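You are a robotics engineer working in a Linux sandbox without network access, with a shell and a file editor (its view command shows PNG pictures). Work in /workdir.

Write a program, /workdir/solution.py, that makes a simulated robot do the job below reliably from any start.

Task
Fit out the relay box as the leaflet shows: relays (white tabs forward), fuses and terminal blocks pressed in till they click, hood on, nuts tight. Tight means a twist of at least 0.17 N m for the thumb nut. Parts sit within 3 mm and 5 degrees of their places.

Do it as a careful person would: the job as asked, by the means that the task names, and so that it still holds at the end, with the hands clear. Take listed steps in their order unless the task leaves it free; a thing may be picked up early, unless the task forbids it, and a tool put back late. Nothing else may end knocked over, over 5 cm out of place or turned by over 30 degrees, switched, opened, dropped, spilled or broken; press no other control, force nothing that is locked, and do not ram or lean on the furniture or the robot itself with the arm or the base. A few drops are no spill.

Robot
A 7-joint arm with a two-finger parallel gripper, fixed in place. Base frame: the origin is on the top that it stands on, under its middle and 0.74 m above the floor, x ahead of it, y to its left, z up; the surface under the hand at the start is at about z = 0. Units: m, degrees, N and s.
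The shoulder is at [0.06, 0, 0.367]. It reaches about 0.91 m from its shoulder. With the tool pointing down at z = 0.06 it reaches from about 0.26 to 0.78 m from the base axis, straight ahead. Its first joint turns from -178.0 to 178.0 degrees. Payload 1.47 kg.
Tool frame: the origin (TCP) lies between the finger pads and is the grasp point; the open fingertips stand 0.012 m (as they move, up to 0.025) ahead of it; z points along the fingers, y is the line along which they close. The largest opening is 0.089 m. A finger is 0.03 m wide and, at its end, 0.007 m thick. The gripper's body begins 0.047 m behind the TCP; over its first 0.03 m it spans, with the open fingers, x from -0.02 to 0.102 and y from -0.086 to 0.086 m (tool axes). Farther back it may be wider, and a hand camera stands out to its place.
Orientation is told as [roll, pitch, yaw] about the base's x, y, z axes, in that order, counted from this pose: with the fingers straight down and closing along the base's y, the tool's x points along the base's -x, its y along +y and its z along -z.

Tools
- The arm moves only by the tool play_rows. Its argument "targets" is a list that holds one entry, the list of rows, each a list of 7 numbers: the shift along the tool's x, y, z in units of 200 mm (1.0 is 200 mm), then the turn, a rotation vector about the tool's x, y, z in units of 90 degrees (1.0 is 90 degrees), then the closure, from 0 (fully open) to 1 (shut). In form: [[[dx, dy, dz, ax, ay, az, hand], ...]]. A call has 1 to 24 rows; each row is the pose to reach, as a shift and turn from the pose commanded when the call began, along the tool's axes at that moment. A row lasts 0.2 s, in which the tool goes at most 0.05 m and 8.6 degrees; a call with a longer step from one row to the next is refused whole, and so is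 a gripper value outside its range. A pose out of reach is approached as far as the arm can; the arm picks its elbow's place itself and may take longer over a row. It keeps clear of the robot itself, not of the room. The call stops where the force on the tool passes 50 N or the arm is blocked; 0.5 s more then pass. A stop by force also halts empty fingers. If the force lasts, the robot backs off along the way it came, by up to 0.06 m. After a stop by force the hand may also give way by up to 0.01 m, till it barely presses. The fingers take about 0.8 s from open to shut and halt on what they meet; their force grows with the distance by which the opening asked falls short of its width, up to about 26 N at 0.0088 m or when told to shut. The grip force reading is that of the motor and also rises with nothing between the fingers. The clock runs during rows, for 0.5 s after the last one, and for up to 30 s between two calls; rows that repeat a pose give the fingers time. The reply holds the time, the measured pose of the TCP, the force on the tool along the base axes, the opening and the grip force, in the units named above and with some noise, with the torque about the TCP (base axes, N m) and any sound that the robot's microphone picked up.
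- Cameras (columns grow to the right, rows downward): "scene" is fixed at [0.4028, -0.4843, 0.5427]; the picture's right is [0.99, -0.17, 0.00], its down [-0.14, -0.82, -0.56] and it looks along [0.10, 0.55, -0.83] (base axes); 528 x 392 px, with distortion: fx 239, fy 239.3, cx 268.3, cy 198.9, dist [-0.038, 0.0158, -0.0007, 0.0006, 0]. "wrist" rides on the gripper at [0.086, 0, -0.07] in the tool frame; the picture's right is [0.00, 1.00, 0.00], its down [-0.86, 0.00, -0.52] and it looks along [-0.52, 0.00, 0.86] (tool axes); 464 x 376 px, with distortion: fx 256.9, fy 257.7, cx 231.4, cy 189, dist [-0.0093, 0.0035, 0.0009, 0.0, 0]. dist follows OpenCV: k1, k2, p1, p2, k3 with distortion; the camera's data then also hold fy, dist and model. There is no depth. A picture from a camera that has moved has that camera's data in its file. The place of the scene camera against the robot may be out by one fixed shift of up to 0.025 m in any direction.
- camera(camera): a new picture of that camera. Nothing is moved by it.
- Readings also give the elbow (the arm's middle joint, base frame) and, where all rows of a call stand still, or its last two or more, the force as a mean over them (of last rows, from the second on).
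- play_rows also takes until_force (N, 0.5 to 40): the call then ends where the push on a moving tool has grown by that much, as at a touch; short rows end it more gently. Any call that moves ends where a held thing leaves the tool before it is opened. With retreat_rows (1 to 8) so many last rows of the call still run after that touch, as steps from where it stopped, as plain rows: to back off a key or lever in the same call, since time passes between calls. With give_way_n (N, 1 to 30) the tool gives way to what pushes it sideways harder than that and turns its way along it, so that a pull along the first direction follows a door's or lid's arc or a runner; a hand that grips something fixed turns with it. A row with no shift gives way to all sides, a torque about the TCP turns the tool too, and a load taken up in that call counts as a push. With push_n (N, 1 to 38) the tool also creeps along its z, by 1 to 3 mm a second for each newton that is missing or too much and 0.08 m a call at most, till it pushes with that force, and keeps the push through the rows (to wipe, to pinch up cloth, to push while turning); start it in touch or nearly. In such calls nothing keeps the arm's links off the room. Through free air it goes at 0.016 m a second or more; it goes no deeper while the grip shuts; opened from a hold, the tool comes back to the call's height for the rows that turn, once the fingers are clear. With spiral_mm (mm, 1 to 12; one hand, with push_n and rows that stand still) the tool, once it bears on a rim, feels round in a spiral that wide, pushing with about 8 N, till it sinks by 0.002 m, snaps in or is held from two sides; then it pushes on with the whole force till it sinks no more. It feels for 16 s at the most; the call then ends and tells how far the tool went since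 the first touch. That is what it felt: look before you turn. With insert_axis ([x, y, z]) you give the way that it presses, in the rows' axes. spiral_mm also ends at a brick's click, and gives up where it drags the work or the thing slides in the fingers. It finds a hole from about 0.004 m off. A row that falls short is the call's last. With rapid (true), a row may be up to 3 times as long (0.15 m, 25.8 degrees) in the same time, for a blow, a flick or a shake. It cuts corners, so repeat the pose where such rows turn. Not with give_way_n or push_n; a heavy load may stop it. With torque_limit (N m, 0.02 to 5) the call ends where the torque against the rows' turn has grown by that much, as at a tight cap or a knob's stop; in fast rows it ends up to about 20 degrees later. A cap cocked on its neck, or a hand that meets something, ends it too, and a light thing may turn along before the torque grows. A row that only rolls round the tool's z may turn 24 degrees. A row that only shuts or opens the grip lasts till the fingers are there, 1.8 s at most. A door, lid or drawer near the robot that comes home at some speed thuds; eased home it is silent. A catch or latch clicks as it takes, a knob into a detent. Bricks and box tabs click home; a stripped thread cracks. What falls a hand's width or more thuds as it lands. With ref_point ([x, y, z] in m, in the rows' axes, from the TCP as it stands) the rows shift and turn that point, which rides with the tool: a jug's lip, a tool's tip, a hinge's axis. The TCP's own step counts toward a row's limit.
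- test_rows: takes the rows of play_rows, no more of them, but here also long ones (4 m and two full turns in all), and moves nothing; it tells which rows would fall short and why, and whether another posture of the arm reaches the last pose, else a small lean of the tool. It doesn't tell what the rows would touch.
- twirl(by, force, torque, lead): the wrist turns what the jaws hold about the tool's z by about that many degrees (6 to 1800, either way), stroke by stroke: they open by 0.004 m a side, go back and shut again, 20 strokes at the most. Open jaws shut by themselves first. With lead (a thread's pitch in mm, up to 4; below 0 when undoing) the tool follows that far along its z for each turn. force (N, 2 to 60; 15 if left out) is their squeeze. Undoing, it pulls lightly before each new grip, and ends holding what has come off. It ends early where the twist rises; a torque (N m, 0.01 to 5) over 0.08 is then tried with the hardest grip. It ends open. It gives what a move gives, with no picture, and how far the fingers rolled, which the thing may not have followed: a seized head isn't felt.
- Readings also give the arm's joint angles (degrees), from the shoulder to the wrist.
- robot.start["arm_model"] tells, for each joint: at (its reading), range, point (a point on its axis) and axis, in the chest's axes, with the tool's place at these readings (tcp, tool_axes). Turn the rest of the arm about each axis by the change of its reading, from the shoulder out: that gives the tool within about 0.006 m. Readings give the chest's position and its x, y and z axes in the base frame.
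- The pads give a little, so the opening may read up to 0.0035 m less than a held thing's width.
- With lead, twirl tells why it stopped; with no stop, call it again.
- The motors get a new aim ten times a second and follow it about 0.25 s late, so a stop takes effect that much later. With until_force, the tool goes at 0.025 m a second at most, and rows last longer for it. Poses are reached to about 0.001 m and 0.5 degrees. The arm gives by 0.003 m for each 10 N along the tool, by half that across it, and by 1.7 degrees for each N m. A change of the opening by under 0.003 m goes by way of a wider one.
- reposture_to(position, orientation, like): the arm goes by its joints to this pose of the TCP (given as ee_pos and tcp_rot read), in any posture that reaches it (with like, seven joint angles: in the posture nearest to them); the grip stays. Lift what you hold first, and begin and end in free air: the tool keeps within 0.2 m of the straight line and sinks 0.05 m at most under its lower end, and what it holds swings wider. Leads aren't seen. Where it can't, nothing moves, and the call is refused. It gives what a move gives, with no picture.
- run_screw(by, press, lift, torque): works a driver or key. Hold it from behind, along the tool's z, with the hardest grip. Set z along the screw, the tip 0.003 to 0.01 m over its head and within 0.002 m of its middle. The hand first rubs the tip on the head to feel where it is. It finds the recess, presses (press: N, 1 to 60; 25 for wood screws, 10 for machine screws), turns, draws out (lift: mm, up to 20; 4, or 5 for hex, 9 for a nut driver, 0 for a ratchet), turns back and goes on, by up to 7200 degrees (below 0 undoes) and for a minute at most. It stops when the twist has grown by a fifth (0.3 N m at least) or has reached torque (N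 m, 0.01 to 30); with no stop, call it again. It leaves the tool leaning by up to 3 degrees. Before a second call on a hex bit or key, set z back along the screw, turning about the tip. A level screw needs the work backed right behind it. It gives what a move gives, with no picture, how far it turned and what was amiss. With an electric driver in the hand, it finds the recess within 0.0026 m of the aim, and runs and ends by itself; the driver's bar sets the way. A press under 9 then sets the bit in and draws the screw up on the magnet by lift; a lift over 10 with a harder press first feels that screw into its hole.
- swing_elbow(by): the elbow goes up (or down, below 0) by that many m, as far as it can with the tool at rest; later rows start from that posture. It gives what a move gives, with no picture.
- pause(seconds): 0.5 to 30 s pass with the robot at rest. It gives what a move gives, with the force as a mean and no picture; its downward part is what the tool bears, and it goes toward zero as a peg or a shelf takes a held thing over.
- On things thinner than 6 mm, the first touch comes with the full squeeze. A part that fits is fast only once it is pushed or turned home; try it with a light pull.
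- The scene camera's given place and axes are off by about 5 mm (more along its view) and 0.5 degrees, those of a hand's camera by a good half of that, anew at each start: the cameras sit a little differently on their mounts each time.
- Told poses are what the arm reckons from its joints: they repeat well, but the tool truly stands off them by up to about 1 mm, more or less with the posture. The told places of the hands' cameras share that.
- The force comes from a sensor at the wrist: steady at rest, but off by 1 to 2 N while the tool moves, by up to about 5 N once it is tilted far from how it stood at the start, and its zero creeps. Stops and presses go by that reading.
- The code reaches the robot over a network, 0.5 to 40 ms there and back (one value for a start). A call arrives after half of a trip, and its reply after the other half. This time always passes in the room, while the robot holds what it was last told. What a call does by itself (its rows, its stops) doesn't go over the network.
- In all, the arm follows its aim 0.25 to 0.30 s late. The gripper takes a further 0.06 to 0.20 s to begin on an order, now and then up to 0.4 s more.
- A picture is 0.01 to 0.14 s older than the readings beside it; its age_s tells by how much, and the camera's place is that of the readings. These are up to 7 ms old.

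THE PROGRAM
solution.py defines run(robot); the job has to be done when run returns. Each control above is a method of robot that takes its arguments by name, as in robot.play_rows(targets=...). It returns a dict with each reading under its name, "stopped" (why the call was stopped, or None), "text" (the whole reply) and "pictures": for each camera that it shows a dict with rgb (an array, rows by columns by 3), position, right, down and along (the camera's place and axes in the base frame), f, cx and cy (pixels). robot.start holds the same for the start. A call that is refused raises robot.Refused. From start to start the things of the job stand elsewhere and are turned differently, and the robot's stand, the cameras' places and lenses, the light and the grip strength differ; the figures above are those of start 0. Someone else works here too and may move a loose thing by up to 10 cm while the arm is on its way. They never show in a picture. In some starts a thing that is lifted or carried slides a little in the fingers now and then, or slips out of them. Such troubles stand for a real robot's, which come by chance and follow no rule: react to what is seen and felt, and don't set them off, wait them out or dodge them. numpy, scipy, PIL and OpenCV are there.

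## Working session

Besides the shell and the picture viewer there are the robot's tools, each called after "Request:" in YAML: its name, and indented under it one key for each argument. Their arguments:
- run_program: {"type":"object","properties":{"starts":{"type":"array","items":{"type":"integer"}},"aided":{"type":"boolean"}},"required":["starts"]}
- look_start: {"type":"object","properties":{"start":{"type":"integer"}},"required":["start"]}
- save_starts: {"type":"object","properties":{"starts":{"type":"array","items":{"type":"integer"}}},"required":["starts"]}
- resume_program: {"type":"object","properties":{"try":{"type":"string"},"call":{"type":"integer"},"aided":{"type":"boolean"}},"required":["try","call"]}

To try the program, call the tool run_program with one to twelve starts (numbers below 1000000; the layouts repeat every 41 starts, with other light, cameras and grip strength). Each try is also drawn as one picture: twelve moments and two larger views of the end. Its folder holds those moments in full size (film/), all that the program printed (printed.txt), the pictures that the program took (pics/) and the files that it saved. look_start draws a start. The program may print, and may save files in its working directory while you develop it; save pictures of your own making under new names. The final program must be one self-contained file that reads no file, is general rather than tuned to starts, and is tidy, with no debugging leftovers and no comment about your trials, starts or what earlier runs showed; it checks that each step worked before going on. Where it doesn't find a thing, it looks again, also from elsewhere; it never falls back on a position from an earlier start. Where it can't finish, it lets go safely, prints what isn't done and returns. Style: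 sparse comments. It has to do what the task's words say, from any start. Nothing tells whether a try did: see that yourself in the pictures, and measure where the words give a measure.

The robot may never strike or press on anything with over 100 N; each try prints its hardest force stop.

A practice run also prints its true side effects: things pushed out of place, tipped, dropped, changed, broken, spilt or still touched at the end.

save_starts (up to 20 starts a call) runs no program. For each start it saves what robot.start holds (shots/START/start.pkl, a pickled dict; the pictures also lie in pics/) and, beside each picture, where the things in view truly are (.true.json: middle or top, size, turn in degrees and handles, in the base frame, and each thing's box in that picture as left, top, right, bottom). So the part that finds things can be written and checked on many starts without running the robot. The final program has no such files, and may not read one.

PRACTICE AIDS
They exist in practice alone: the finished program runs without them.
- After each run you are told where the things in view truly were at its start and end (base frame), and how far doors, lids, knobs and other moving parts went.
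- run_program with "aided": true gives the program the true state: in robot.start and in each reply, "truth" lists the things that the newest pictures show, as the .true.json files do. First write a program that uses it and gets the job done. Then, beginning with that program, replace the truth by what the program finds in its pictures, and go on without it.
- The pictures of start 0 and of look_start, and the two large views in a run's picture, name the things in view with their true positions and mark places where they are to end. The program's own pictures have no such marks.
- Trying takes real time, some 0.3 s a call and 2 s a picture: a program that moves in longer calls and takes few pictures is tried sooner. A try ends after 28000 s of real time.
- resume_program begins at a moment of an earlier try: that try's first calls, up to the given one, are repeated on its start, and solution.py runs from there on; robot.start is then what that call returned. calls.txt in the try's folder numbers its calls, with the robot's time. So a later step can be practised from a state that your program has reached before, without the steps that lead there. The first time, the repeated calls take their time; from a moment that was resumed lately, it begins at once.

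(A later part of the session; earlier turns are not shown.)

```bash
cd /workdir; cat src/40_vision.py
```

```text
# ---------------------------------------------------------------- pictures

def told_pose(picture):
    T = shift(picture["position"])
    T[:3, :3] = Rotation.from_matrix(np.array([picture[k] for k in ("right", "down", "along")]).T).as_matrix()
    return T


class View:
    """A picture with its camera's pose T; `free` marks the pixels that the hand leaves free."""

    def __init__(self, picture, tool=None, camera=None, width=WIDEST):
        self.image = picture["rgb"].astype(np.float32)
        self.focal = np.array([picture["f"], picture.get("fy", picture["f"])])
        self.centre = np.array([picture["cx"], picture["cy"]])
        self.dist = np.array(picture.get("dist", np.zeros(5)), float)
        self.tool, self.T = tool, told_pose(picture) if tool is None else tool @ camera
        r, g, b = np.log(cv2.GaussianBlur(self.image, (0, 0), 0.7) + 6).transpose(2, 0, 1)
        self.tints = np.dstack([(r + g + b) / 3, g - r, b - g])
        self.free = np.zeros(self.image.shape[:2], np.uint8)
        self.free[3:-3, 3:-3] = 1
        if tool is not None:
            self.free[-24:] = 0
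            self.paint(self.free, fingers(width).at(tool), 0)

    @property
    def eye(self):
        return self.T[:3, 3]

    def project(self, points):
        local = (points - self.eye) @ self.T[:3, :3]
        z = np.maximum(local[..., 2], 1e-3)
        x, y, k = local[..., 0] / z, local[..., 1] / z, self.dist
        r = np.minimum(x * x + y * y, 3)
        g = 1 + r * (k[0] + r * (k[1] + r * k[4]))
        uv = np.stack([x * g + 2 * k[2] * x * y + k[3] * r, y * g + 2 * k[3] * x * y + k[2] * r], -1)
        return np.where(local[..., 2:] > 1e-3, np.clip(uv * self.focal + self.centre, -3000, 3000), -3000)

    def rays(self, uv):
        K = np.array([[self.focal[0], 0, self.centre[0]], [0, self.focal[1], self.centre[1]], [0, 0, 1]])
        xy = cv2.undistortPoints(np.array(uv, float).reshape(-1, 1, 2), K, self.dist).reshape(-1, 2)
        return unit(np.c_[xy, np.ones(len(xy))] @ self.T[:3, :3].T)

    def paint(self, mask, boxes, value):
        for corners in boxes.corners():
            local = (corners - self.eye) @ self.T[:3, :3]
            front, back = local[local[:, 2] > 0.01], local[local[:, 2] <= 0.01][:, None]
            if len(front):
                cuts = front + (back - front) * ((front[:, 2] - 0.01) / (front[:, 2] - back[..., 2]))[..., None]
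                local = np.concatenate([front, cuts.reshape(-1, 3)])
                uv = local[:, :2] / local[:, 2:] * self.focal + self.centre
                cv2.fillConvexPoly(mask, cv2.convexHull((uv * 4).astype(np.int32)), value, shift=2)
        return mask

    def covered(self, boxes):
        return self.paint(np.zeros_like(self.free), boxes, 1) > 0

    def seen(self, shape, poses):
        """The shape's points in view: index of pose and of point, place in space and in the picture."""
        R, t = poses[:, :3, :3], poses[:, :3, 3]
        k, i = shape.visible(np.einsum("ki,kij->kj", self.eye - t, R))
        X = np.einsum("nij,nj->ni", R[k], shape.points[i]) + t[k]
        uv = self.project(X)
        keep = (sample(self.free, uv, cv2.INTER_NEAREST) > 0) | (shape is FINGERTIPS)
        return k[keep], i[keep], X[keep], uv[keep]

    def edges(self, shape, poses, reach):
        """Seeks the shape's edges within `reach` pixels, for each pose.

        Gives the pose's index, the point, its miss in pixels, the gradient of that and the edge's strength.
        """
        k, i, X, uv = self.seen(shape, poses)
        along = unit(self.project(X + np.einsum("nij,nj->ni", poses[k, :3, :3], shape.tangents[i]) * 1e-4) - uv)
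        across = along[:, ::-1] * [-1, 1]
        steps = np.arange(-reach - 1, reach + 1.01, 0.5)
        line = uv[:, None] + steps[:, None] * across[:, None]
        profile = sum(sample(self.image, line + s * along[:, None], cv2.INTER_CUBIC) for s in (-0.7, 0.7)) / 2
        slope, steps = norm(profile[:, 2:] - profile[:, :-2]), steps[1:-1]
        peak = (slope[:, 1:-1] >= slope[:, 2:]) & (slope[:, 1:-1] > slope[:, :-2])
        merit = peak * np.sqrt(slope[:, 1:-1]) * np.exp(-(steps[1:-1] / reach) ** 2)
        j, n = merit.argmax(1) + 1, np.arange(len(k))
        a, b, c = slope[n, j - 1], slope[n, j], slope[n, j + 1]
        miss = steps[j] + 0.5 * np.clip(0.5 * (a - c) / np.minimum(a - 2 * b + c, -1e-6), -1, 1)
        local = (X - self.eye) @ self.T[:3, :3]
        g = across * self.focal / local[:, 2:]
        g = np.c_[g, -(g * local[:, :2]).sum(1) / local[:, 2]] @ self.T[:3, :3].T
        return k, X, miss, g, peak.any(1) * np.clip((b - 3) / 12, 0, 1)


def sample(image, uv, how=cv2.INTER_LINEAR):
    flat = np.reshape(uv, (-1, 2))
    grid = np.zeros((len(flat) // 1024 + 1, 1024, 2), np.float32)
    grid.reshape(-1, 2)[:len(flat)] = flat
    values = cv2.remap(image, grid, None, how).reshape(-1, *image.shape[2:])
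    return values[:len(flat)].reshape(np.shape(uv)[:-1] + image.shape[2:])


def twist(T, X, g):
    """Turns gradients by the points X into gradients by a step of their pose T."""
    return np.concatenate([g, np.cross(X - T[..., :3, 3], g)], -1)


def trust(miss, strength, reach):
    return strength / (1 + (miss / (0.2 * reach)) ** 2)


def fit(views, shape, poses, reaches, slack, anchor=None):
    """Moves each pose onto the edges in the views.

    `slack` (six numbers) says how far a pose may stray: in each step, or from the anchor if there is one.
    """
    poses = np.reshape(poses, (-1, 4, 4))
    stiff = np.diag(1 / np.square(slack))
    for reach in reaches:
        found = [view.edges(shape, poses, reach) for view in views]
        k, X, miss, g, strength = (np.concatenate(column) for column in zip(*found))
        J, step = twist(poses[k], X, g), np.zeros((len(poses), 6))
        pull = 0 if anchor is None else motion(poses, anchor) @ stiff
        member = (k == np.arange(len(poses))[:, None]).astype(float)
        for scale in (2, 1):
            w = trust(miss - (J * step[k]).sum(1), strength, reach * scale) / (0.4 * reach) ** 2
            H = (member @ (w[:, None, None] * J[:, :, None] * J[:, None]).reshape(-1, 36)).reshape(-1, 6, 6)
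            step = np.linalg.solve(H + stiff, (member @ ((w * miss)[:, None] * J) + pull)[..., None])[..., 0]
        poses = moved(poses, step)
    return poses


def support(views, shape, poses):
    """The share of the shape's edges that the views bear out, for each pose."""
    poses = np.reshape(poses, (-1, 4, 4))
    k, _, miss, _, strength = (np.concatenate(c) for c in zip(*[v.edges(shape, poses, 2) for v in views]))
    return np.bincount(k, strength * np.exp(-(miss / 0.8) ** 2), len(poses)) / (np.bincount(k, None, len(poses)) + 5)


def camera_by_fingers(view):
    """The wrist camera's pose in the tool frame, from where it sees the open fingers."""
    starts = view.tool @ shift(4 * MM * np.array(list(product((-1, 0, 1), repeat=3))))
    tools = fit([view], FINGERTIPS, starts, (7, 6, 4, 3, 2, 1.5), (0.003, 0.003, 0.003, 1e-5, 1e-5, 1e-5))
    return inv(tools[support([view], FINGERTIPS, tools).argmax()]) @ view.T


def calibrate(views, box, camera):
    """Fits the pose of the box and the camera's pose on the hand to views from several sides."""
    count, first = len(views), camera
    slack = [0.02, 0.02, 0.001, 0.002, 0.002, 0.1] + [0.001] * 3 + [0.005] * 3 + [0.0004] * 3 * count
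    stiff, jitter = np.diag(1 / np.square(slack)), np.zeros((count, 3))
    for reach in (4, 3, 3, 2, 2, 1.5):
        rows = []
        for n, view in enumerate(views):
            tool = shift(jitter[n]) @ view.tool
            view.T = tool @ camera
            for shape, pose in ((FIXTURE, box), (FINGERTIPS, tool)):
                _, X, miss, g, strength = view.edges(shape, pose[None], reach)
                J = np.zeros((len(X), len(slack)))
                J[:, 6:12] = -(twist(view.T, X, g).reshape(-1, 3) @ view.T[:3, :3]).reshape(-1, 6)
                if shape is FIXTURE:
                    J[:, :6], J[:, 12 + 3 * n:15 + 3 * n] = twist(box, X, g), -g
                rows.append((J, miss, strength if shape is FIXTURE else strength / 10))
        J, miss, strength = (np.concatenate(column) for column in zip(*rows))
        pull = stiff @ np.r_[motion(box, level(box, 0)), offset(camera, first), -jitter.ravel()]
        step = np.zeros(len(slack))
        for scale in (3, 2, 1):
            w = trust(miss - J @ step, strength, reach * scale) / (0.5 * reach) ** 2
            step = np.linalg.solve((J.T * w) @ J + stiff, (J.T * w) @ miss + pull)
        box, camera, jitter = moved(box, step[:6]), camera @ nudge(step[6:12]), jitter + step[12:].reshape(-1, 3)
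    for n, view in enumerate(views):
        view.T = shift(jitter[n]) @ view.tool @ camera
    return box, camera


def plan_view(views, maps, frame, half, step, height):
    """The views' maps (0 where they tell nothing), averaged over a level square about a frame."""
    line = np.arange(-half, half + step / 2, step)
    points = apply(frame, np.stack([*np.meshgrid(line, line), np.full((len(line),) * 2, height)], -1))
    layers = np.array([sample(values * view.free, view.project(points)) for view, values in zip(views, maps)])
    return (layers.sum(0) / ((layers != 0).sum(0) + 0.5)).astype(np.float32), points


def match(views, maps, frame, half, step, height, pattern, yaws):
    """The level pose near a frame at which a pattern (a function of x and y in mm) fits the maps best."""
    plan, _ = plan_view(views, maps, frame, half, step, height)
    middle, best = len(plan) // 2, (-np.inf, None)
    reach = int(pattern.reach * MM / step)
    x, y = np.meshgrid(*[np.arange(-reach, reach + 1) * step / MM] * 2)
    for yaw in yaws:
        c, s = np.cos(np.radians(yaw)), np.sin(np.radians(yaw))
        kernel = pattern(c * x + s * y, c * y - s * x).astype(np.float32)
        score = cv2.filter2D(plan, -1, kernel, borderType=cv2.BORDER_CONSTANT) / np.abs(kernel).sum()
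        row, column = np.unravel_index(score.argmax(), score.shape)
        if score.max() > best[0]:
            best = score.max(), frame @ shift((column - middle) * step, (row - middle) * step, 0) @ turn("z", yaw)
    return best


class Pattern:
    """A sum of rectangles (x, y, width, depth, value)."""

    def __init__(self, *rectangles):
        self.rectangles = rectangles
        self.reach = max(np.hypot(abs(x) + a / 2, abs(y) + b / 2) for x, y, a, b, _ in rectangles)

    def __call__(self, u, v):
        return sum(value * ((np.abs(u - x) < a / 2) & (np.abs(v - y) < b / 2)) for x, y, a, b, value in self.rectangles)


def teal(view):
    light, green, blue = view.tints.transpose(2, 0, 1)
    return (green > 0.12) & (green < 0.55) & (blue > -0.04) & (blue < 0.22) & (light > 3.6)


def find_board(views):
    """The frame of the box, from the teal board that it stands on; the front of the board faces the robot."""
    maps = []
    for view in views:
        light, green, blue = view.tints.transpose(2, 0, 1)
        table = (green < 0) & (blue < -0.1) & (light > 4.3)
        maps.append(teal(view) - table.astype(np.float32))
    outline = Pattern((0, 0, *BOARD[2:], 1.5), (0, 0, BOARD[2] + 80, BOARD[3] + 80, -0.5))
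    score, board = match(views, maps, np.eye(4), 1.1, 0.008, BOARD_TOP * MM, outline, np.arange(0, 180, 1.5))
    if inv(board)[1, 3] > 0:
        board = board @ turn("z", 180)
    return score, board @ shift(-BOARD[0] * MM, -BOARD[1] * MM, 0)


def find_box(view, near):
    """The frame of the box, from its dark sockets and green headers."""
    light = np.log(view.image[..., 2] + 6)
    dark = np.clip(cv2.GaussianBlur(light, (0, 0), 12) - light, -0.4, 0.4)
    sockets = Pattern(*[(*o.mean(0), *np.ptp(o, axis=0), 4) for o, *_ in SOCKETS], (0, 0, 200, 140, -1))
    box = match([view], [dark], near, 0.25, 0.002, 0.033, sockets, np.r_[-12:12.1:1, 168:192.1:1])[1]
    box = fit([view], FIXTURE, box, (4, 3, 3, 2, 2), (0.01, 0.01, 0.003, 1e-4, 1e-4, 0.05))[0]
    return support([view], FIXTURE, box)[0], box


def find_leaflet(views, box):
    """The room that the leaflet takes up, from where its paper ends against the table."""
    shifts = np.arange(-70, 71, 2.0)
    x, y, out = np.meshgrid(shifts, np.arange(10, 120, 8.0), [-7, -4, 4, 7], indexing="ij")
    score = np.zeros(len(shifts))
    for view, side in product(views, (-1, 1)):
        uv = view.project(apply(box @ EASEL, np.stack([x + side * (210 + out), y, 0 * x], -1) * MM))
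        paper = sample(view.tints, uv) @ [0.3, -1, 1]
        step = np.clip(paper[..., :2].min(-1) - paper[..., 2:].max(-1), 0, 0.1)
        score += (step * sample(view.free, uv, cv2.INTER_NEAREST).all(-1)).sum(1)
    if score.max() < 1.5:
        return LEAFLET.grown([0.05, 0, 0]).at(box @ EASEL)
    return LEAFLET.at(box @ shift(shifts[score.argmax()] * MM, 0, 0) @ EASEL)


HUES = {"red": (183, 22, 0.15), "orange": (230, 24, 0.2), "yellow": (270, 16, 0.2), "green": (325, 28, 0.12),
        "blue": (50, 22, 0.14), "purple": (127, 30, 0.08)}


def ramp(x, a, b):
    return np.clip((x - a) / (b - a), 0, 1)


def evidence(view, colour, grey):
    """For each pixel, from -1 to 1: whether it shows a body of this colour, bare metal, or a white tab."""
    light, a, b = (view.tints - np.float32(grey)).transpose(2, 0, 1)
    chroma = np.hypot(a, b)
    plain = ramp(np.hypot(a, b + 0.015), 0.12, 0.06)
    if colour in HUES:
        hue, spread, least = HUES[colour]
        off = np.abs((np.degrees(np.arctan2(b, a)) - hue + 180) % 360 - 180)
        body = ramp(off, spread + 5, spread - 5) * ramp(chroma, least, least + 0.12)
        body = cv2.morphologyEx(body, cv2.MORPH_CLOSE, np.ones((5, 5)))
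        body = np.maximum(body, 0.4 * ramp(chroma, 0.3, 0.15) * ramp(light, 0.5, 0.6))
    elif colour == "white":
        body = plain * ramp(light, -0.35, -0.05)
    else:
        body = ramp(chroma, 0.11, 0.06) * ramp(light, 0.15, -0.1)
    metal = plain * ramp(light, -0.9, -0.5)
    tab = ramp(chroma, 0.4, 0.12) * ramp(light, -0.5, -0.1)
    return (2 * np.dstack([body, metal, tab]) - 1).astype(np.float32)


def cover(views, maps, kind, poses):
    """How much of a part's surface (mm2) the colours bear out at each pose, and how much of it is in view."""
    gained = total = 0
    for view, values in zip(views, maps):
        k, i, X, uv = view.seen(kind.skin, poses)
        facing = (np.einsum("nij,nj->ni", poses[k, :3, :3], kind.skin.left[i]) * unit(view.eye - X)).sum(1)
        area = kind.area[i] * facing * np.array([1, 1.5, 3])[kind.paint[i]]
        gained += np.bincount(k, area * sample(values, uv)[np.arange(len(k)), kind.paint[i]], len(poses))
        total += np.bincount(k, area, len(poses))
    return gained, total


def posed(rotations):
    return nudge(np.c_[np.zeros((len(rotations), 3)), rotations.as_rotvec()])


CUBE = posed(Rotation.create_group("O"))
SQUARE = (turn("z", np.arange(0, 90, 15))[:, None] @ CUBE).reshape(-1, 4, 4)
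ASKEW = posed(Rotation.random(400, 0))
LOOSE = (0.004, 0.004, 0.004, 0.15, 0.15, 0.15)
RESTING = (0.01, 0.01, 0.0007, 0.004, 0.004, 0.3)


def grounded(kind, poses, floors):
    """The poses, set down on the floor that is under them."""
    over = (np.abs(floors.local(poses[:, :3, 3])) < floors.half)[..., :2].all(-1)
    poses = poses.copy()
    poses[:, 2, 3] = np.where(over, floors.T[:, 2, 3] + floors.half[:, 2], 0).max(1) - (poses[:, 2, :3] @ kind.corners.T).min(1)
    return poses


def settled(kind, poses, floors):
    """The poses tipped onto the nearest side that the part can rest on, and set down."""
    normals = np.einsum("kij,fj->kfi", poses[:, :3, :3], kind.rests[:, :3])
    down = normals[np.arange(len(poses)), normals[..., 2].argmin(1)]
    tip = unit(np.cross(down, -UP)) * np.arccos(np.minimum(-down[:, 2:], 1))
    return grounded(kind, moved(poses, np.c_[0 * tip, tip]), floors)


def search(views, maps, kind, centre, floors, others):
    """The pose near a point at which a part explains the views best, with its merit and its quality (up to 1)."""
    random = np.random.default_rng(0)

    def shaken(poses, count, way, angle):
        steps = random.normal(size=(len(poses) * count, 6)) * np.repeat([way * MM, np.radians(angle)], 3)
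        steps[::count] = 0
        return moved(np.repeat(poses, count, 0), steps)

    def climb(poses, place):
        scores = cover(views, maps, kind, poses)[0]
        for keep, count, way, angle in ((100, 4, 4, 5), (60, 6, 3, 7), (36, 8, 2, 6), (20, 10, 1.2, 4)):
            poses = place(shaken(poses[np.argsort(-scores)[:keep]], count, way, angle))
            scores = cover(views, maps, kind, poses)[0].reshape(-1, count)
            poses, scores = poses[np.arange(len(scores)) * count + scores.argmax(1)], scores.max(1)
        return poses

    def rest(poses):
        return settled(kind, poses, floors)

    def judge(loose, resting, reaches):
        poses = np.concatenate([fit(views, kind.shape, loose, reaches, LOOSE),
                                fit(views, kind.shape, resting, reaches, RESTING, resting)])
        gained, total = cover(views, maps, kind, poses)
        edges = support(views, kind.shape, poses)
        doubt = (ramp(kind.shape.solid.gap(poses, floors + others), 1.5 * MM, 8 * MM)
                 + ramp(kind.shape.solid.gap(poses, floors), -1.5 * MM, -8 * MM))
        merit = gained / len(views) / 400 + 2 * edges - doubt + 0.15 * (np.arange(len(poses)) >= len(loose))
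        order = np.argsort(-merit)
        return poses[order], merit[order], ((gained / (total + 50) + edges - doubt) / 2)[order]

    resting = climb(rest(shift(centre) @ (turn("z", np.arange(0, 180, 4)) if kind is HOOD else SQUARE)), rest)
    loose = resting[:1] if kind is HOOD else climb(shift(centre) @ ASKEW, lambda poses: poses)
    poses, merit, quality = judge(loose, resting, (4, 3, 2))
    if kind is not HOOD:
        flipped = np.concatenate([poses[0] @ CUBE, poses[1:5]])
        poses, merit, quality = judge(flipped, rest(flipped), (4, 3, 2))
    poses = np.concatenate([shaken(poses[:1], 8, 0.8, 4), shaken(poses[1:4], 2, 0.8, 4)])
    poses, merit, quality = judge(poses, rest(poses), (3, 2, 1.5, 1.5))
    return poses[0], merit[0], quality[0]
```

```bash
cd /workdir; cat src/50_bench.py src/60_plan.py
```

```text
# ---------------------------------------------------------------- the bench

STOCK = {"hood": 1, "blue": 2, "orange": 2, "green": 4, "red": 1, "yellow": 1, "purple": 1, "black": 2, "white": 1}
SURVEY = ((-260, 60), (-240, -150), (0, -190), (270, -170), (290, 60))
OUTSKIRTS = ((-380, -100), (-150, -300), (100, -330), (400, -250), (430, 80), (250, 190), (-300, 170), (0, 110))
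BEYOND = Boxes.of((-3000, 3000, -3000, -435, -1, 0))
PALE = FIXTURE.solid + LABEL + BRACKETS
LOOKALIKES = {"white": PALE, "black": PALE, "hood": FIXTURE.solid[1:], "green": FIXTURE.solid[9:13],
              "yellow": FIXTURE.solid[-4:], "orange": FIXTURE.solid[-4:]}


class Part:
    """`pose` is None while the part is held or lost; `last` is where it was last known to be."""

    def __init__(self, colour):
        self.colour, self.kind = colour, KINDS[colour][0]
        self.pose = self.last = self.seat = None
        self.doubt, self.merits = 0, {}

    def __str__(self):
        return f"{self.colour} {self.kind.name}"

    def put(self, pose, doubt=0.0):
        self.pose, self.last, self.doubt = pose, pose[:3, 3], doubt

    def solid(self):
        return self.kind.shape.solid.at(self.pose).grown(self.doubt)


class Bench:
    """What is known of the things, and ways to look at them."""

    def __init__(self, robot):
        self.robot, self.arm = robot, Arm(robot)
        self.camera = inv(self.arm.pose) @ told_pose(robot.start["pictures"]["wrist"])
        self.parts = [Part(colour) for colour, count in STOCK.items() for _ in range(count)]
        self.box = self.grey = self.clutter = None
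        self.room = TABLE

    def at(self, *mm):
        return apply(self.box, np.array(mm) * MM)

    def obstacles(self, *without):
        placed = [part.solid() for part in self.parts if part.pose is not None and part not in without]
        return sum(placed, self.room + STAND + COLUMN)

    def snap(self):
        reply = self.robot.camera(camera="wrist")
        return View(reply["pictures"]["wrist"], self.arm.pose, self.camera, self.arm.width)

    def look(self, target, distance, elevation=70, unlike=(), without=()):
        """Takes a picture of a point, from another side than the views `unlike` if it can."""
        arm, obstacles, camera = self.arm, self.obstacles(), self.camera
        azimuth, down, far = np.array(list(product(range(0, 360, 20), (20, 32, 45, 59, 75, 90), (1, 1.3, 1.7, 2.2)))).T
        tools = turn("z", azimuth) @ turn("y", down - 59) @ DOWN
        axes = tools[:, :3, :3] @ camera[:3, 2]
        eyes = target - axes * distance * far[:, None]
        tools[:, :3, 3] = eyes - tools[:, :3, :3] @ camera[:3, 3]
        cost = 9 * (far - 1) + ((down - elevation) / 14) ** 2
        for view in unlike:
            cost += 6 * np.exp(-(1 - axes @ unit(target - view.eye)) / 0.2)
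        for aside in ((0, 0, 0), (0.012, 0, 0), (-0.012, 0, 0), (0, 0.012, 0), (0, -0.012, 0)):
            cost += 6 * self.obstacles(*without).hide(eyes, target + aside - axes * 0.02)
        postures, effort = arm.chain.solve(tools, arm.joints)
        cost += effort
        for i in np.argsort(cost)[:120]:
            if (cost[i] < np.inf and hand(WIDEST, 0).gap(tools[i], obstacles + LOW, 0.03)[0] > 0.016
                    and arm.chain.gap(postures[i], obstacles) > 0.012):
                try:
                    arm.travel(tools[i], postures[i], obstacles)
                    arm.grip(WIDEST)
                    return self.snap()
                except Trouble:
                    if arm.stopped:
                        raise
        raise Trouble("no place to look from")

    def assume_full(self, height):
        """Keeps out of the room in which the parts, not yet found, may lie."""
        self.room = (TABLE + NEIGHBOURS + LEAFLET.grown([0.05, 0, 0]).at(EASEL)
                     + Boxes.of((-420, 460, -280, 200, 0, height))).at(self.box)

    def find_fixture(self):
        """Finds the box, calibrates the wrist camera on it and takes stock of the parts."""
        arm, pictures = self.arm, self.robot.start["pictures"]
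        views = [View(pictures["scene"]), View(pictures["wrist"], arm.pose, self.camera, arm.width)]
        arm.grip(WIDEST)
        for bearing in (0, 60, 120, -60, -120, 170):
            score, self.box = find_board(views)
            if score > 0.3:
                self.assume_full(90)
                view = self.look(self.at(0, 0, 90), 0.24, 80)
                self.camera = camera_by_fingers(view)
                view.T = view.tool @ self.camera
                score, box = find_box(view, self.box)
                if score > 0.4:
                    break
                views.append(view)
            aloft = turn("z", bearing) @ shift(0.35, 0, 0.42) @ DOWN
            arm.travel(aloft, arm.chain.solve(aloft, arm.joints)[0][0], self.obstacles())
            views.append(self.snap())
        else:
            raise Trouble("the relay box was not found")
        self.box, views = box, [view]
        self.assume_full(88)
        for elevation in (55, 75, 55):
            views.append(self.look(self.at(60, 0, 65), 0.23, elevation, views))
        self.box, self.camera = calibrate(views, self.box, self.camera)
        views += self.survey(80)
        self.box, self.camera = calibrate(views, self.box, self.camera)
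        self.take_stock(views)

    def take_stock(self, views):
        board = FLOORS[1:2].at(self.box)
        self.grey = np.median(np.concatenate([v.tints[teal(v) & v.covered(board)] for v in views]), 0) - [0, 0.22, 0.06]
        beside = NEIGHBOURS.at(self.box) + find_leaflet(views, self.box)
        self.room = (FLOORS + BRACKETS + FIXTURE.solid[1:]).at(self.box) + beside
        self.clutter = beside + BEYOND.at(self.box) + STAND + COLUMN
        self.spot(views)

    def survey(self, elevation, spots=SURVEY):
        spots = sorted(spots, key=lambda p: heading(self.at(*p, 0) - self.arm.chain.points[0]))
        if norm(self.at(*spots[0], 0) - self.arm.pose[:3, 3]) > norm(self.at(*spots[-1], 0) - self.arm.pose[:3, 3]):
            spots.reverse()
        return [self.look(self.at(*p, 20), 0.33, elevation) for p in spots]

    def maps(self, views, part):
        """The evidence for a part, blank wherever something else is known to be."""
        known = self.clutter + LOOKALIKES.get(part.colour, Boxes.of()).at(self.box).grown(1.5 * MM)
        for other in self.parts:
            if other is not part and other.pose is not None:
                solid = other.solid().grown(1.5 * MM)
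                known += solid[:1] if other.kind is HOOD and part.colour in HUES else solid
        return [evidence(view, part.colour, self.grey) * ~view.covered(known)[..., None] for view in views]

    def locate(self, part, views, centre):
        """Seeks a part about a point; gives the quality, kind and pose, and the merit of each kind."""
        maps, floors, others = self.maps(views, part), FLOORS.at(self.box), self.obstacles(part)
        taken = [other.kind for other in self.parts if other.seat is not None and other.colour == "green"]
        found = {kind: search(views, maps, kind, centre, floors, others) for kind in KINDS[part.colour] if kind not in taken}
        kind = max(found, key=lambda kind: found[kind][1])
        return found[kind][2], kind, found[kind][0], {kind: merit for kind, (_, merit, _) in found.items()}

    def spot(self, views, parts=None):
        """Seeks the lost parts in the views."""
        for part in parts or self.parts:
            if part.pose is not None:
                continue
            maps = [values[..., 0] for values in self.maps(views, part)]
            plans = [plan_view(views, maps, self.box @ shift(0.05, -0.08, 0), 0.48, 0.003, height * MM)
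                     for height in ((75,) if part.kind is HOOD else (8, 18, 32))]
            score = np.array([cv2.GaussianBlur(plan, (0, 0), 1.3) - np.maximum(cv2.blur(plan, (27, 27)) + 0.4, 0)
                              for plan, _ in plans]).ravel()
            points = np.array([points for _, points in plans]).reshape(-1, 3)
            best = 0.25, None, None, None
            for _ in range(5):
                if score.max() < 0.15 or best[0] > 0.45:
                    break
                centre = points[score.argmax()]
                score[norm((points - centre)[:, :2]) < 0.025] = 0
                near = [(norm(view.eye - centre), n) for n, (view, values) in enumerate(zip(views, maps))
                        if sample(cv2.blur(values * view.free, (5, 5)), view.project(centre)) > 0]
                if near:
                    found = self.locate(part, [views[n] for _, n in sorted(near)[:3]], centre)
                    best = max(best, found, key=lambda found: found[0])
            if best[1] is not None:
                part.kind = best[1]
                part.put(best[2], 3 * MM)

    def recover(self, part):
        """Seeks a lost part: about where it was, then all over the table and from other sides."""
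        views = []
        for elevation in (80, 60) if part.last is not None else ():
            views.append(self.look(part.last * [1, 1, 0], 0.28, elevation, views))
        for elevation, spots in ((0, ()), (80, SURVEY), (55, SURVEY), (70, OUTSKIRTS)):
            views += self.survey(elevation, spots) if spots else []
            if views:
                self.spot(views[-9:])
            if part.pose is not None:
                return
        raise Trouble("it was not found")

    def shown(self, part, views, pose):
        """How well the colours bear out a pose, from -1 to 1; None where too little of the part is in sight."""
        maps = self.maps(views, part)
        gained, total = cover(views, maps, part.kind, pose[None])
        known = cover(views, [np.abs(values) for values in maps], part.kind, pose[None])[0]
        return gained[0] / known[0] if known[0] > 80 * len(views) else None

    def inspect(self, part):
        """Looks closely at a loose part, and makes sure of those that lie around it."""
        for _ in range(4):
            if part.pose is None:
                self.recover(part)
            centre, views = part.last, []
            for elevation in (70, 48, 60):
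                views.append(self.look(centre, 0.25 if part.kind is HOOD else 0.17, elevation, views, [part]))
                if len(views) > 1:
                    quality, kind, pose, merits = self.locate(part, views, centre)
                    if not 0.2 < quality < 0.5:
                        break
            if quality > 0.33:
                part.kind, part.merits = kind, merits
                part.put(pose, 0.5 * MM)
                break
            part.pose = None
            self.spot(views, [part])
        else:
            raise Trouble("it could not be made out")
        for other in self.parts:
            if other is part or other.pose is None or other.seat is not None or norm(other.last - part.last) > 0.12:
                continue
            shown = self.shown(other, views, other.pose)
            if shown is not None and (shown < 0.1 or other.doubt > MM and norm(other.last - part.last) < 0.06):
                quality, kind, pose, _ = self.locate(other, views, other.last)
                if quality > 0.4:
                    other.kind = kind
                    other.put(pose, MM)
                elif shown < -0.3:
                    other.pose = None
                    self.spot(views, [other])


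# ---------------------------------------------------------------- planning grasps

BACK = 0.04
STEEPEST = 63
Move = namedtuple("Move", "cost grasp width opening rough goal first second")


def twins(kind, pose):
    """The poses in which a part looks the same."""
    return pose @ turn("z", np.arange(0, 360, {RELAY: 360, NUT: 30}.get(kind, 180)))


class Grasps:
    """Tool poses in a part's frame, with the fingertips level with its middle; `way` numbers their directions.

    The fingers close along the y axis of `frame`, on a face with the half sizes `half`.
    """

    def __init__(self, frame, half, angles, sides, yaws=(0, 180), cost=0):
        self.width, self.cost, self.area = 2 * half[1], cost, max(4 * half[0] * half[2], 200e-6)
        face = half * np.array(list(product(np.linspace(-0.95, 0.95, 14), [0], np.linspace(-0.95, 0.95, 14))))
        rows = []
        for way, (angle, yaw) in enumerate(product(angles, yaws)):
            tool = turn("y", angle) @ DOWN
            x, _, z = (face @ tool[:3, :3]).T
            for side in np.array(sides) * MM:
                under = np.abs(x - side) < 0.0145
                if under.mean() > 0.3:
                    rows.append((way, frame @ turn("z", yaw) @ tool @ shift(side, 0, -fingertip(self.width)), side,
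                                 np.where(under, z, np.inf), min(z[under].min() + 0.017, z.max() - 0.0005)))
        self.way, self.poses, self.side, self.spots, self.deepest = (np.array(column) for column in zip(*rows))

    def at(self, index, depth):
        return self.poses[index] @ shift(depth[:, None] * UP)

    def hold(self, index, depth):
        """The side (mm) of a square as large as the patch that a pad covers."""
        return np.sqrt((self.spots[index] < depth[:, None]).mean(1) * self.area) / MM

    def narrow(self, index, depth, pose, shape, obstacles):
        """Of these grasps, those that can take a part at a pose, and how deep they can go."""
        keep = (pose @ self.poses[index])[:, 2, 2] < -np.cos(np.radians(STEEPEST))
        index, high = index[keep], depth[keep]
        low = np.minimum(np.quantile(self.spots[index], 45e-6 / self.area, axis=1, method="lower"), high)
        obstacles = obstacles[obstacles.distance(pose[:3, 3]) < 0.26]
        keep = shape.gap(pose @ self.at(index, low), obstacles, MM) > 0.4 * MM
        index, low, high = index[keep], low[keep], high[keep]
        for share in (1, 0.5, 0.5, 0.5, 0.5):
            middle, todo = low + share * (high - low), high - low > 0.4 * MM
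            free = np.ones(len(index), bool)
            free[todo] = shape.gap(pose @ self.at(index[todo], middle[todo]), obstacles, MM) > 0.4 * MM
            low, high = np.where(free & todo, middle, low), np.where(free, high, middle)
        keep = self.hold(index, low) > 6.3
        return index[keep], low[keep]

    def best(self, index, depth):
        """The firmest grasp for each direction, and its cost."""
        cost = self.cost + 70 / self.hold(index, depth) + np.abs(self.side[index]) * 40
        order = np.argsort(cost)
        order = order[np.unique(self.way[index[order]], return_index=True)[1]]
        return index[order], depth[order], cost[order]


def square_grasps(kind, from_top):
    """Grasps with the pads flat on two sides of a part."""
    angles, sides = ([0], range(-6, 7, 3)) if from_top else (range(-180, 180, 5), range(-21, 22, 3))
    if kind is NUT:
        return [Grasps(np.eye(4), kind.half * [0.15, 1, 1], angles[::2], range(-12, 13, 3), range(0, 360, 30))]
    rim = np.array([0, MM * (kind is FUSE), 0])
    across = [Grasps(turn("z", 90), kind.half[[1, 0, 2]] + rim, angles, sides)]
    return [Grasps(np.eye(4), kind.half + rim, angles, sides)] + ([] if kind is HOOD else across)


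def rough_grasps(kind, pose):
    """Grasps from above across a part as it lies; it may turn as the fingers close."""
    found, flat = [], np.abs(pose[2, :3]).argmin()
    for yaw in range(0, 180, 15):
        frame = inv(pose) @ shift(pose[:3, 3]) @ turn("z", heading(pose[:3, flat]) + yaw)
        corners = apply(inv(frame), kind.corners)
        low, high = corners.min(0), corners.max(0)
        found.append(Grasps(frame @ shift((low + high) / 2), (high - low) / 2 * [0.6, 1, 1], range(-45, 46, 9), (0, -4, 4),
                            cost=1 + 6 * abs(np.sin(np.radians(2 * yaw)))))
    return found


def backed(tool, way=BACK):
    return tool @ shift(0, 0, -way)


def raised(tool, way=BACK):
    return shift(0, 0, way) @ tool


def lifted(tool):
    return shift(unit(UP - tool[:3, 2]) * BACK) @ tool


def moves(chain, tables, pose, goals, obstacles):
    """Ways to take a part from a pose to any of the goals with one of the grasps in the tables, the best first."""
    def effort(tools):
        postures, cost = chain.solve(tools)
        cost += (lean(tools @ DOWN) / 55) ** 4 + (postures[:, 6] / 150) ** 2
        return postures, np.where(chain.gap(postures, obstacles) > 0.006, cost, np.inf)

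    def approach(tool, posture, shape, ends):
        """The posture at the first of the ends, if the ways to all of them are clear."""
        path = np.concatenate([between(tool, end, 5) for end in ends])
        postures, cost = chain.solve(np.array(ends), posture, 10)
        if cost.max() < 30 and shape.gap(path, obstacles, MM).min() > 0 and chain.gap(postures, obstacles).min() > 0.006:
            return postures[0]

    found = []
    for grasps in tables:
        for spare in (8 * MM, 4.5 * MM):
            shape = hand(grasps.width + spare, grasps.width)
            index, depth = grasps.narrow(np.arange(len(grasps.way)), grasps.deepest, pose, shape, obstacles)
            picks, deep, grip = grasps.best(index, depth)
            first, cost = np.zeros((grasps.way.max() + 1, 7)), np.full(grasps.way.max() + 1, np.inf)
            first[grasps.way[picks]], cost[grasps.way[picks]] = effort(pose @ grasps.at(picks, deep))
            keep, before = cost[grasps.way[index]] < 25, len(found)
            for goal in goals if keep.any() else ():
                both, deep, grip = grasps.best(*grasps.narrow(index[keep], depth[keep], goal, shape, obstacles))
                tools = grasps.at(both, deep)
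                second, total = effort(goal @ tools)
                total += grip + cost[grasps.way[both]] + 3 * (spare < 8 * MM) + 3 * apart(pose, goal)[0]
                found += [Move(total[i], tools[i], grasps.width, grasps.width + spare, grasps.cost > 0, goal,
                               first[grasps.way[both[i]]], second[i]) for i in np.nonzero(total < 45)[0]]
            if min((move.cost for move in found[before:]), default=np.inf) < 12:
                break
    for move in sorted(found, key=lambda move: move.cost):
        shape, a, b = hand(move.opening, move.width), pose @ move.grasp, move.goal @ move.grasp
        first = approach(a, move.first, shape, [backed(a), lifted(a)])
        second = None if first is None else approach(b, move.second, shape, [raised(b), backed(b)])
        if second is not None:
            yield move._replace(first=first, second=second)
```

```bash
cd /workdir; cat src/70_job.py dev/log.py rd.py t_pic.py t_held.py
```

```text
# ---------------------------------------------------------------- the job

RELAYS = ("blue", "orange", "orange", "blue")
FUSES = ("red", "yellow", "purple", "white")
HOOD_TOP = 76
PINS = 8 * MM
TIGHT = 0.17


class Fitter(Bench):
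    """Handles the parts."""

    def seats(self, part):
        """The free places of a part in the box, as the leaflet shows them, in the frame of the box."""
        if part.kind is HOOD:
            places = [(0, STUDS[0][1], HOOD_TOP)]
        elif part.kind is NUT:
            places = [(*stud, HOOD_TOP + 4) for stud in STUDS]
        elif part.kind in BLOCKS:
            places = [(HEADER_X[part.kind.name], HEADER_Y, SOCKET_TOP)]
        else:
            row, y = (RELAYS, RELAY_Y) if part.kind is RELAY else (FUSES, FUSE_Y)
            places = [(x, y, SOCKET_TOP) for x, colour in zip(SOCKET_X, row) if colour == part.colour]
        poses = [shift(np.array(place) * MM + part.kind.half[2] * UP) for place in places]
        return [pose for pose in poses if all(p.seat is None or apart(p.seat, pose)[0] > 0.008 for p in self.parts)]

    def to_seat(self, part, pose):
        goals = [goal for seat in self.seats(part) for goal in twins(part.kind, self.box @ seat)]
        return next(moves(self.arm.chain, square_grasps(part.kind, True), pose, goals, self.obstacles(part)), None)

    def free_spots(self, part, count):
        """Level places with room around them, at an easy reach."""
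        grid = np.array(list(product(range(-380, 421, 20), range(-340, 121, 20), [40]))) * MM
        x, y, _ = np.abs(grid / MM - [*BOARD[:2], 0]).T
        grid = apply(self.box, grid[np.abs(np.maximum(x - BOARD[2] / 2, y - BOARD[3] / 2)) > 35])
        room = self.obstacles(part)[2:].distance(grid - 0.025 * UP).min(1)
        reach = norm((grid - self.arm.chain.points[0])[:, :2])
        cost = 25 * np.maximum(0.13 - room, 0) + 10 * np.abs(reach - 0.44) + 1.5 * norm(grid - part.last) + 9 * (room < 0.045)
        spots = []
        for _ in range(count):
            spots.append(grid[cost.argmin()])
            cost[norm(grid - spots[-1]) < 0.09] = np.inf
        return spots

    def stands(self, part):
        """Upright poses from which a part can go into the box: its nests or, for a nut, the table."""
        kind = part.kind
        if kind in (NUT, HOOD):
            poses = settled(kind, shift(self.free_spots(part, 2)), FLOORS.at(self.box))
        else:
            poses = [self.box @ shift(x * MM, y * MM, NEST_TOP * MM + kind.half[2]) for x, y, *_ in NESTS[kind.name]]
            others = self.obstacles(part)[len(self.room.T):]
            poses = [pose for pose in poses if kind.shape.solid.gap(pose, others)[0] > 4 * MM]
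        poses = [goal for pose in poses for goal in twins(FUSE if kind is RELAY else kind, pose)]
        return [pose for pose in poses if kind is NUT or self.to_seat(part, pose)]

    def plan(self, part):
        """The next move for a part, and where it leads: to its seat, to a stand or onto the table."""
        chain, kind, obstacles = self.arm.chain, part.kind, self.obstacles(part)
        direct = self.to_seat(part, part.pose)
        if direct and direct.cost < 16:
            return direct, "seat"
        stands, square = self.stands(part), square_grasps(kind, False)
        move = next(moves(chain, square, part.pose, stands, obstacles), None)
        if direct and (not move or direct.cost < move.cost + 6):
            return direct, "seat"
        if move and move.cost < 15:
            return move, "stand"
        floors = FLOORS.at(self.box)
        places = np.array([shift(spot) @ turn("z", yaw) for spot in self.free_spots(part, 2) for yaw in range(0, 360, 45)])
        sides = [turn("y", 90), turn("y", -90)] + [turn("x", 90), turn("x", -90)] * (kind in (RELAY, *BLOCKS))
        rests = settled(kind, np.concatenate([places @ side for side in sides]), floors)
        as_it_lies = grounded(kind, places @ shift(-part.pose[:3, 3]) @ part.pose, floors)
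        best = move.cost - 3 if move else np.inf, move, "stand"
        for tables, goals, where in ((square, rests, "table"), (rough_grasps(kind, part.pose), as_it_lies, "anyhow")):
            tried = set()
            for aside in moves(chain, tables, part.pose, goals, obstacles):
                if aside.goal.tobytes() not in tried and len(tried) < 10 and best[0] > 12:
                    tried.add(aside.goal.tobytes())
                    onward = next(moves(chain, square, settled(kind, aside.goal[None], floors)[0], stands, obstacles), None)
                    cost = max(onward.cost if onward else 30 + lean(aside.goal) / 20, aside.cost + 4 * (where == "anyhow"))
                    best = min(best, (cost, aside, where), key=lambda choice: choice[0])
                elif len(tried) == 10 or best[0] <= 12:
                    break
            if best[0] < 14:
                break
        if best[1] is None:
            raise Trouble("no way to grasp it")
        return best[1:]

    def take(self, part, move):
        """Picks a part up; gives its pose in the tool frame."""
        arm = self.arm
        arm.grip(move.opening)
        arm.travel(backed(part.pose @ move.grasp), move.first, self.obstacles())
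        view = self.snap()
        pose = fit([view], part.kind.shape, part.pose, (4, 3, 2, 2), (7e-4, 7e-4, 1e-5, 1e-4, 1e-4, 0.01), part.pose)[0]
        shown = self.shown(part, [view], pose)
        if shown is not None and shown < 0.1:
            raise Trouble("it is no longer where it was")
        tool = pose @ move.grasp
        arm.line(backed(tool, 0.025), 0.01)
        arm.line(tool, 0.004, settle=2, until_force=4)
        if apart(arm.pose, tool)[0] > 0.0025:
            arm.line(backed(arm.aim), 0.01)
            raise Trouble("the fingers met something")
        if arm.stopped:
            arm.line(raised(arm.aim, 0.7 * MM))
        arm.grip(0)
        held = inv(arm.pose) @ pose
        held[1, 3] = inv(move.grasp)[1, 3]
        if not move.width - (0.02 if move.rough else 0.005) < arm.width < move.width + 0.003 or arm.width < 0.005:
            self.let_go(move.opening)
            raise Trouble("the grasp missed")
        part.pose, arm.load = None, part.kind.shape.solid.at(held).grown(MM + 0.006 * move.rough)
        self.width = arm.width
        arm.line(lifted(arm.aim), 0.008)
        return held

    def holding(self):
        return len(self.arm.load.T) > 0 and self.arm.closure == 1 and self.arm.width > 0.004

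    def let_go(self, opening):
        arm = self.arm
        arm.grip(opening)
        arm.load = Boxes.of()
        arm.line(backed(arm.aim), 0.01)

    def in_hand(self, part, held):
        """Measures how a part sits between the fingers."""
        if not self.holding():
            raise Trouble("it slipped out of the fingers")
        view, kind = self.snap(), part.kind
        view.T, maps = self.camera, [evidence(view, part.colour, self.grey)]
        slides = np.array(list(product(range(-6, 7, 3), [0], range(-6, 10, 3), [0], range(-24, 25, 8), [0])))
        starts = moved(np.repeat(held[None], len(slides), 0), slides * np.repeat([MM, np.pi / 180], 3))
        poses = fit([view], kind.shape, starts, (5, 4, 3, 2, 1.5), (0.001, 0.0003, 0.001, 0.01, 0.04, 0.005), starts)
        gained, total = cover([view], maps, kind, poses)
        way, angle = apart(poses, held)
        merit = support([view], kind.shape, poses) + gained / (total.max() + 50) / 2 - way * 12 - angle / 250
        return poses[merit.argmax()]

    def lower(self, part, goal, held, height):
        """Brings a held part to a height over its goal."""
        arm = self.arm
        arm.load = part.kind.shape.solid.at(held).grown(MM)
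        arm.line(raised(goal @ inv(held), height + 0.012), 0.01)
        return arm.line(raised(goal @ inv(held), height), 0.003, settle=1, until_force=3)

    def feel_in(self, goal, held, force):
        """Feels a held part into its hole and pushes; gives how far it stands proud."""
        arm = self.arm
        arm.play([arm.aim] * 3, push_n=force, spiral_mm=4, insert_axis=(-arm.aim[2, :3]).tolist())
        return (arm.pose @ held)[2, 3] - goal[2, 3]

    def set_down(self, part, move, held):
        arm = self.arm
        self.lower(part, move.goal, held, 0.004 + 0.008 * move.rough)
        if not arm.stopped:
            arm.line(raised(move.goal @ inv(held), -0.001), 0.001, until_force=2)
        part.put(settled(part.kind, (arm.pose @ held)[None], FLOORS.at(self.box))[0], 3 * MM)
        self.let_go(move.opening)

    def stand_up(self, part, move, held):
        """Sets a held part into a nest."""
        for attempt in range(3):
            self.lower(part, move.goal, held, PINS + 2 * MM)
            if self.feel_in(move.goal, held, 5) < 3.5 * MM:
                part.put(move.goal, MM)
                return self.let_go(move.opening)
            self.arm.line(raised(move.goal @ inv(held)), 0.01)
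            held = self.in_hand(part, held)
        raise Trouble("it would not go into the nest")

    def plug_in(self, part, move, held):
        """Presses a held part into its socket till it clicks."""
        for attempt in range(3):
            self.lower(part, move.goal, held, PINS + 2 * MM)
            proud = self.feel_in(move.goal, held, 25)
            if "snap" in self.arm.heard:
                self.fitted(part, move.goal)
                return self.let_go(move.opening)
            self.arm.line(raised(move.goal @ inv(held)), 0.01)
            held = self.in_hand(part, held)
        raise Trouble("it would not click in")

    def cover_up(self, part, move, held):
        """Sets the held hood over the studs."""
        for attempt in range(3):
            self.lower(part, move.goal, held, (STUD_TOP - HOOD_TOP + 6) * MM)
            if self.feel_in(move.goal, held, 8) < 3.5 * MM:
                self.fitted(part, move.goal)
                return self.let_go(move.opening)
            self.arm.line(raised(move.goal @ inv(held), 0.02), 0.01)
            held = self.in_hand(part, held)
        raise Trouble("it would not go over the studs")

    def screw_on(self, part, move, held):
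        """Sets a held nut on its stud and tightens it."""
        arm = self.arm
        self.lower(part, move.goal, held, (STUD_TOP - HOOD_TOP + 2) * MM)
        self.feel_in(move.goal, held, 4)
        for attempt in range(4):
            arm.call("twirl", by=1800, force=15, torque=0.25, lead=1.0)
            arm.aim, arm.closure = arm.pose.copy(), 1 - arm.width / WIDEST
            if "no stop" not in arm.reply["text"]:
                break
        self.fitted(part, move.goal)
        self.let_go(move.opening + 0.004)

    def fitted(self, part, pose):
        part.put(pose)
        part.seat = inv(self.box) @ pose

    def handle(self, part):
        """Takes a part one move nearer to its seat."""
        move, where = self.plan(part)
        held = self.take(part, move)
        part.last = self.arm.pose[:3, 3]
        clear = 0.06 if part.kind is HOOD else BACK
        self.arm.travel(raised(move.goal @ inv(held), clear), move.second, self.obstacles())
        part.last = self.arm.pose[:3, 3]
        if not move.rough:
            held = self.in_hand(part, held)
        if where == "seat":
            {HOOD: self.cover_up, NUT: self.screw_on}.get(part.kind, self.plug_in)(part, move, held)
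        elif where == "stand" and part.kind not in (NUT, HOOD):
            self.stand_up(part, move, held)
            return True
        else:
            self.set_down(part, move, held)

    def abandon(self, part):
        """Leaves the hand empty and clear, after a step went wrong."""
        arm = self.arm
        if self.holding():
            held = arm.load.T[0]
            tools = np.array([shift(spot) @ turn("z", yaw) @ shift(-arm.aim[:3, 3]) @ arm.aim
                              for spot in self.free_spots(part, 2) for yaw in range(0, 360, 30)])
            tools[:, 2, 3] = 0.12
            postures, cost = arm.chain.solve(tools, arm.joints)
            arm.travel(tools[cost.argmin()], postures[cost.argmin()], self.obstacles())
            arm.line(raised(arm.aim, -0.12), 0.003, until_force=3)
            part.last = (arm.pose @ held)[:3, 3]
            self.let_go(arm.width + 0.012)
        arm.load = Boxes.of()

    def install(self, part):
        known = False
        for attempt in range(8):
            try:
                if not known:
                    self.inspect(part)
                known = False
                known = self.handle(part)
            except Trouble as trouble:
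                print(f"{part}: {trouble}")
                self.abandon(part)
            if part.seat is not None:
                return True
        return False

    def work(self):
        self.find_fixture()
        for kinds in ([RELAY], [FUSE], BLOCKS, [HOOD], [NUT]):
            for part in [part for part in self.parts if part.kind in kinds]:
                self.install(part)


def run(robot):
    Fitter(robot).work()


# ---- dev logging
import pickle as _pk, time as _tm, traceback as _tb, sys as _sys
np.set_printoptions(precision=1, suppress=True, linewidth=220)
_LOG = open('log.txt', 'w'); _DATA = open('data.pkl', 'wb'); _S = dict(n=0, calls=0, t=0, b=None)
_print = print
def P(*x): _print(f"[{_S['calls']} {_S['t']:.0f}s]", *x, file=_LOG, flush=True)
def print(*x): P('PRINT', *x); _print(f"[{_S['calls']}]", *x)
def _six(A, B): return motion(A, B) * np.repeat([1e3, 180 / np.pi], 3)
def _inbox(T):
    b = _S['b']
    return (apply(inv(b.box), T[:3, 3]) * 1e3) if b.box is not None else T[:3, 3] * 1e3
class _Robot:
    def __init__(s, r): s.r = r; s.start = r.start; s.Refused = r.Refused
    def __getattr__(s, name):
        def f(**a):
            _S['calls'] += 1
            try: o = getattr(s.r, name)(**a)
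            except s.r.Refused as e: P('REFUSED', name, e); raise
            _S['t'] = o.get('time_s', _S['t'])
            if name == 'camera':
                p = o['pictures']['wrist']; b = _S['b']; who = [f.name for f in _tb.extract_stack()[-5:-1]]
                _pk.dump(('view', dict({k: v for k, v in p.items() if k != 'rgb'}, png=cv2.imencode('.png', p['rgb'])[1].tobytes(), tool=b.arm.pose.copy(), width=b.arm.width, n=_S['n'], call=_S['calls'], who=who, truth=o.get('truth'), camera=b.camera, box=b.box, grey=b.grey)), _DATA); _DATA.flush()
                P('  pic', _S['n'], who[-3:]); _S['n'] += 1
            elif name != 'test_rows':
                opts = {k: v for k, v in a.items() if k not in ('targets', 'position', 'orientation', 'like', 'insert_axis')}
                if opts or o['stopped'] or o.get('heard'):
                    T = shift(o['ee_pos'])
                    P('    ', name, opts, _inbox(T), 'F', np.array(o['ft_force']), 'w%.1f' % (o['gripper_width'] * 1e3), o['stopped'] or '', o.get('heard') or '', o.get('the tool went since the first touch') or '', o['text'].replace('\n', ' | ')[:900] if name == 'twirl' else '')
            return o
        return f
def _wrap(cls, name, after):
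    old = getattr(cls, name)
    def f(self, *a, **k):
        r = old(self, *a, **k); after(self, r, *a); return r
    setattr(cls, name, f)
def _state(b): return [(p.colour, p.kind.name, p.pose, p.doubt, p.seat) for p in b.parts]
_wrap(Bench, 'take_stock', lambda b, r, *a: [P('stock', p, *(() if p.pose is None else (_inbox(p.pose), 'lean %.0f' % lean(p.pose)))) for p in b.parts] + [_pk.dump(('stock', dict(box=b.box, camera=b.camera, grey=b.grey, parts=_state(b), model=b.robot.start['arm_model'], room=(b.room.T, b.room.half), clutter=(b.clutter.T, b.clutter.half))), _DATA)])
_wrap(Bench, 'locate', lambda b, r, p, v, c: b.box is not None and _S['n'] > 9 and P('  locate', p.colour, r[1].name, 'q%.2f' % r[0], _inbox(r[2]), 'lean %.0f' % lean(r[2]), len(v), {k.name: round(float(m), 2) for k, m in r[3].items()}))
_wrap(Bench, 'shown', lambda b, r, p, v, T: (len(v) == 1 or (r is not None and r < .3)) and P('  shown', p, r if r is None else round(r, 2), _six(p.pose, T)))
def _plan(b, r, p):
    m = r[0]; _pk.dump(('plan', dict(call=_S['calls'], part=b.parts.index(p), parts=_state(b), box=b.box)), _DATA)
    P('PLAN', p, r[1], 'c%.0f w%.0f+%.0f tilt %.0f/%.0f' % (m.cost, m.width * 1e3, (m.opening - m.width) * 1e3, lean(p.pose @ m.grasp @ DOWN), lean(m.goal @ m.grasp @ DOWN)), _inbox(p.pose), '->', _inbox(m.goal))
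_wrap(Fitter, 'plan', _plan)
_wrap(Fitter, 'take', lambda b, r, p, m: P('  took w%.1f' % (b.arm.width * 1e3), _six(inv(m.grasp), r)))
def _hand(b, r, p, held):
    _pk.dump(('held', dict(n=_S['n'] - 1, colour=p.colour, kind=p.kind.name, prior=held, found=r)), _DATA)
    P('  in hand', _six(held, r), 'w%.1f' % (b.arm.width * 1e3))
_wrap(Fitter, 'in_hand', _hand)
_wrap(Fitter, 'feel_in', lambda b, r, goal, held, f: P('  proud %.1f' % (r * 1e3), 'off', _six(inv(b.box) @ goal, inv(b.box) @ b.arm.pose @ held)))
_init = Bench.__init__
def _new(self, robot): _S['b'] = self; _init(self, robot)
Bench.__init__ = _new
_run = run
def run(robot):
    try: _run(_Robot(robot))
    except Exception: P(_tb.format_exc()); _print(_tb.format_exc()[-500:])
    P('END cpu %.0f' % _tm.process_time(), [str(p) for p in _S['b'].parts if p.seat is None]); _DATA.close()
from lib import *
def load(run):
    f=open(f'/workdir/runs/{run}/data.pkl','rb'); out=dict(view=[],plan=[],held=[],stock=[])
    while True:
        try: k,v=pickle.load(f)
        except Exception: break
        out[k].append(v)
    return out
def view(p,tool=True):
    p['rgb']=cv2.imdecode(np.frombuffer(p['png'],np.uint8),1)
    return View(p,p['tool'] if tool else np.eye(4),p['camera'],p['width'])
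KN={k.name:k for ks in KINDS.values() for k in ks}
class A: pass
def fitter(d,state):
    st=d['stock'][0]; b=Fitter.__new__(Fitter); b.box=state['box']; b.room=Boxes(*st['room']); b.clutter=Boxes(*st['clutter']); b.grey=st['grey']; b.camera=st['camera']; b.parts=[]
    b.arm=Arm.__new__(Arm); b.arm.chain=Chain(st['model'],np.array([0,0,.367])); b.arm.load=Boxes.of()
    for c,k,T,doubt,seat in state['parts']:
        p=Part(c); p.kind=KN[k]; p.seat=seat; b.parts.append(p)
        if T is not None: p.put(T,doubt)
    return b
from rd import *
d=load(sys.argv[1]); ims=[]; L=[]
for c in map(int,sys.argv[2:]):
    p=[p for p in d['view'] if p['call']>=c][0]; v=view(p); im=np.clip(v.image,0,255).astype(np.uint8)[:,:,::-1].copy()
    st=[s for s in d['plan'] if s['call']<=p['call']]
    if st and 'take' in p['who']:
        b=fitter(d,st[-1]); part=b.parts[st[-1]['part']]
        for q in v.seen(part.kind.shape,part.pose[None])[3]: cv2.circle(im,(int(q[0]*16),int(q[1]*16)),8,(255,0,255),-1,cv2.LINE_AA,4)
    ims.append(im[40:330,70:394]); L.append(p['call'])
mont(ims,'v/m.png',4,1,L)
from rd import *
d=load(sys.argv[1]); ims=[]
for h in d['held']:
    v=view(d['view'][h['n']],False); k=KN[h['kind']]; T=h['prior']
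    c=v.project(T[:3,3]); o=np.clip(v.image,0,255).astype(np.uint8)[:,:,::-1]; s=3.2; r=np.array([42,58])
    M=np.array([[s,0,-(c[0]-r[0])*s],[0,s,-(c[1]-r[1])*s]],float)
    o=cv2.warpAffine(o,M,(int(2*r[0]*s),int(2*r[1]*s)),flags=cv2.INTER_CUBIC)
    for q in (v.seen(k.shape,T[None])[3]-c+r)*s: cv2.circle(o,(int(q[0]*16),int(q[1]*16)),16,(255,0,255),-1,cv2.LINE_AA,4)
    ims.append(o)
sel=[int(a) for a in sys.argv[2:]] or range(len(ims))
mont([ims[i] for i in sel],'v/m.png',5,1,list(sel))
```

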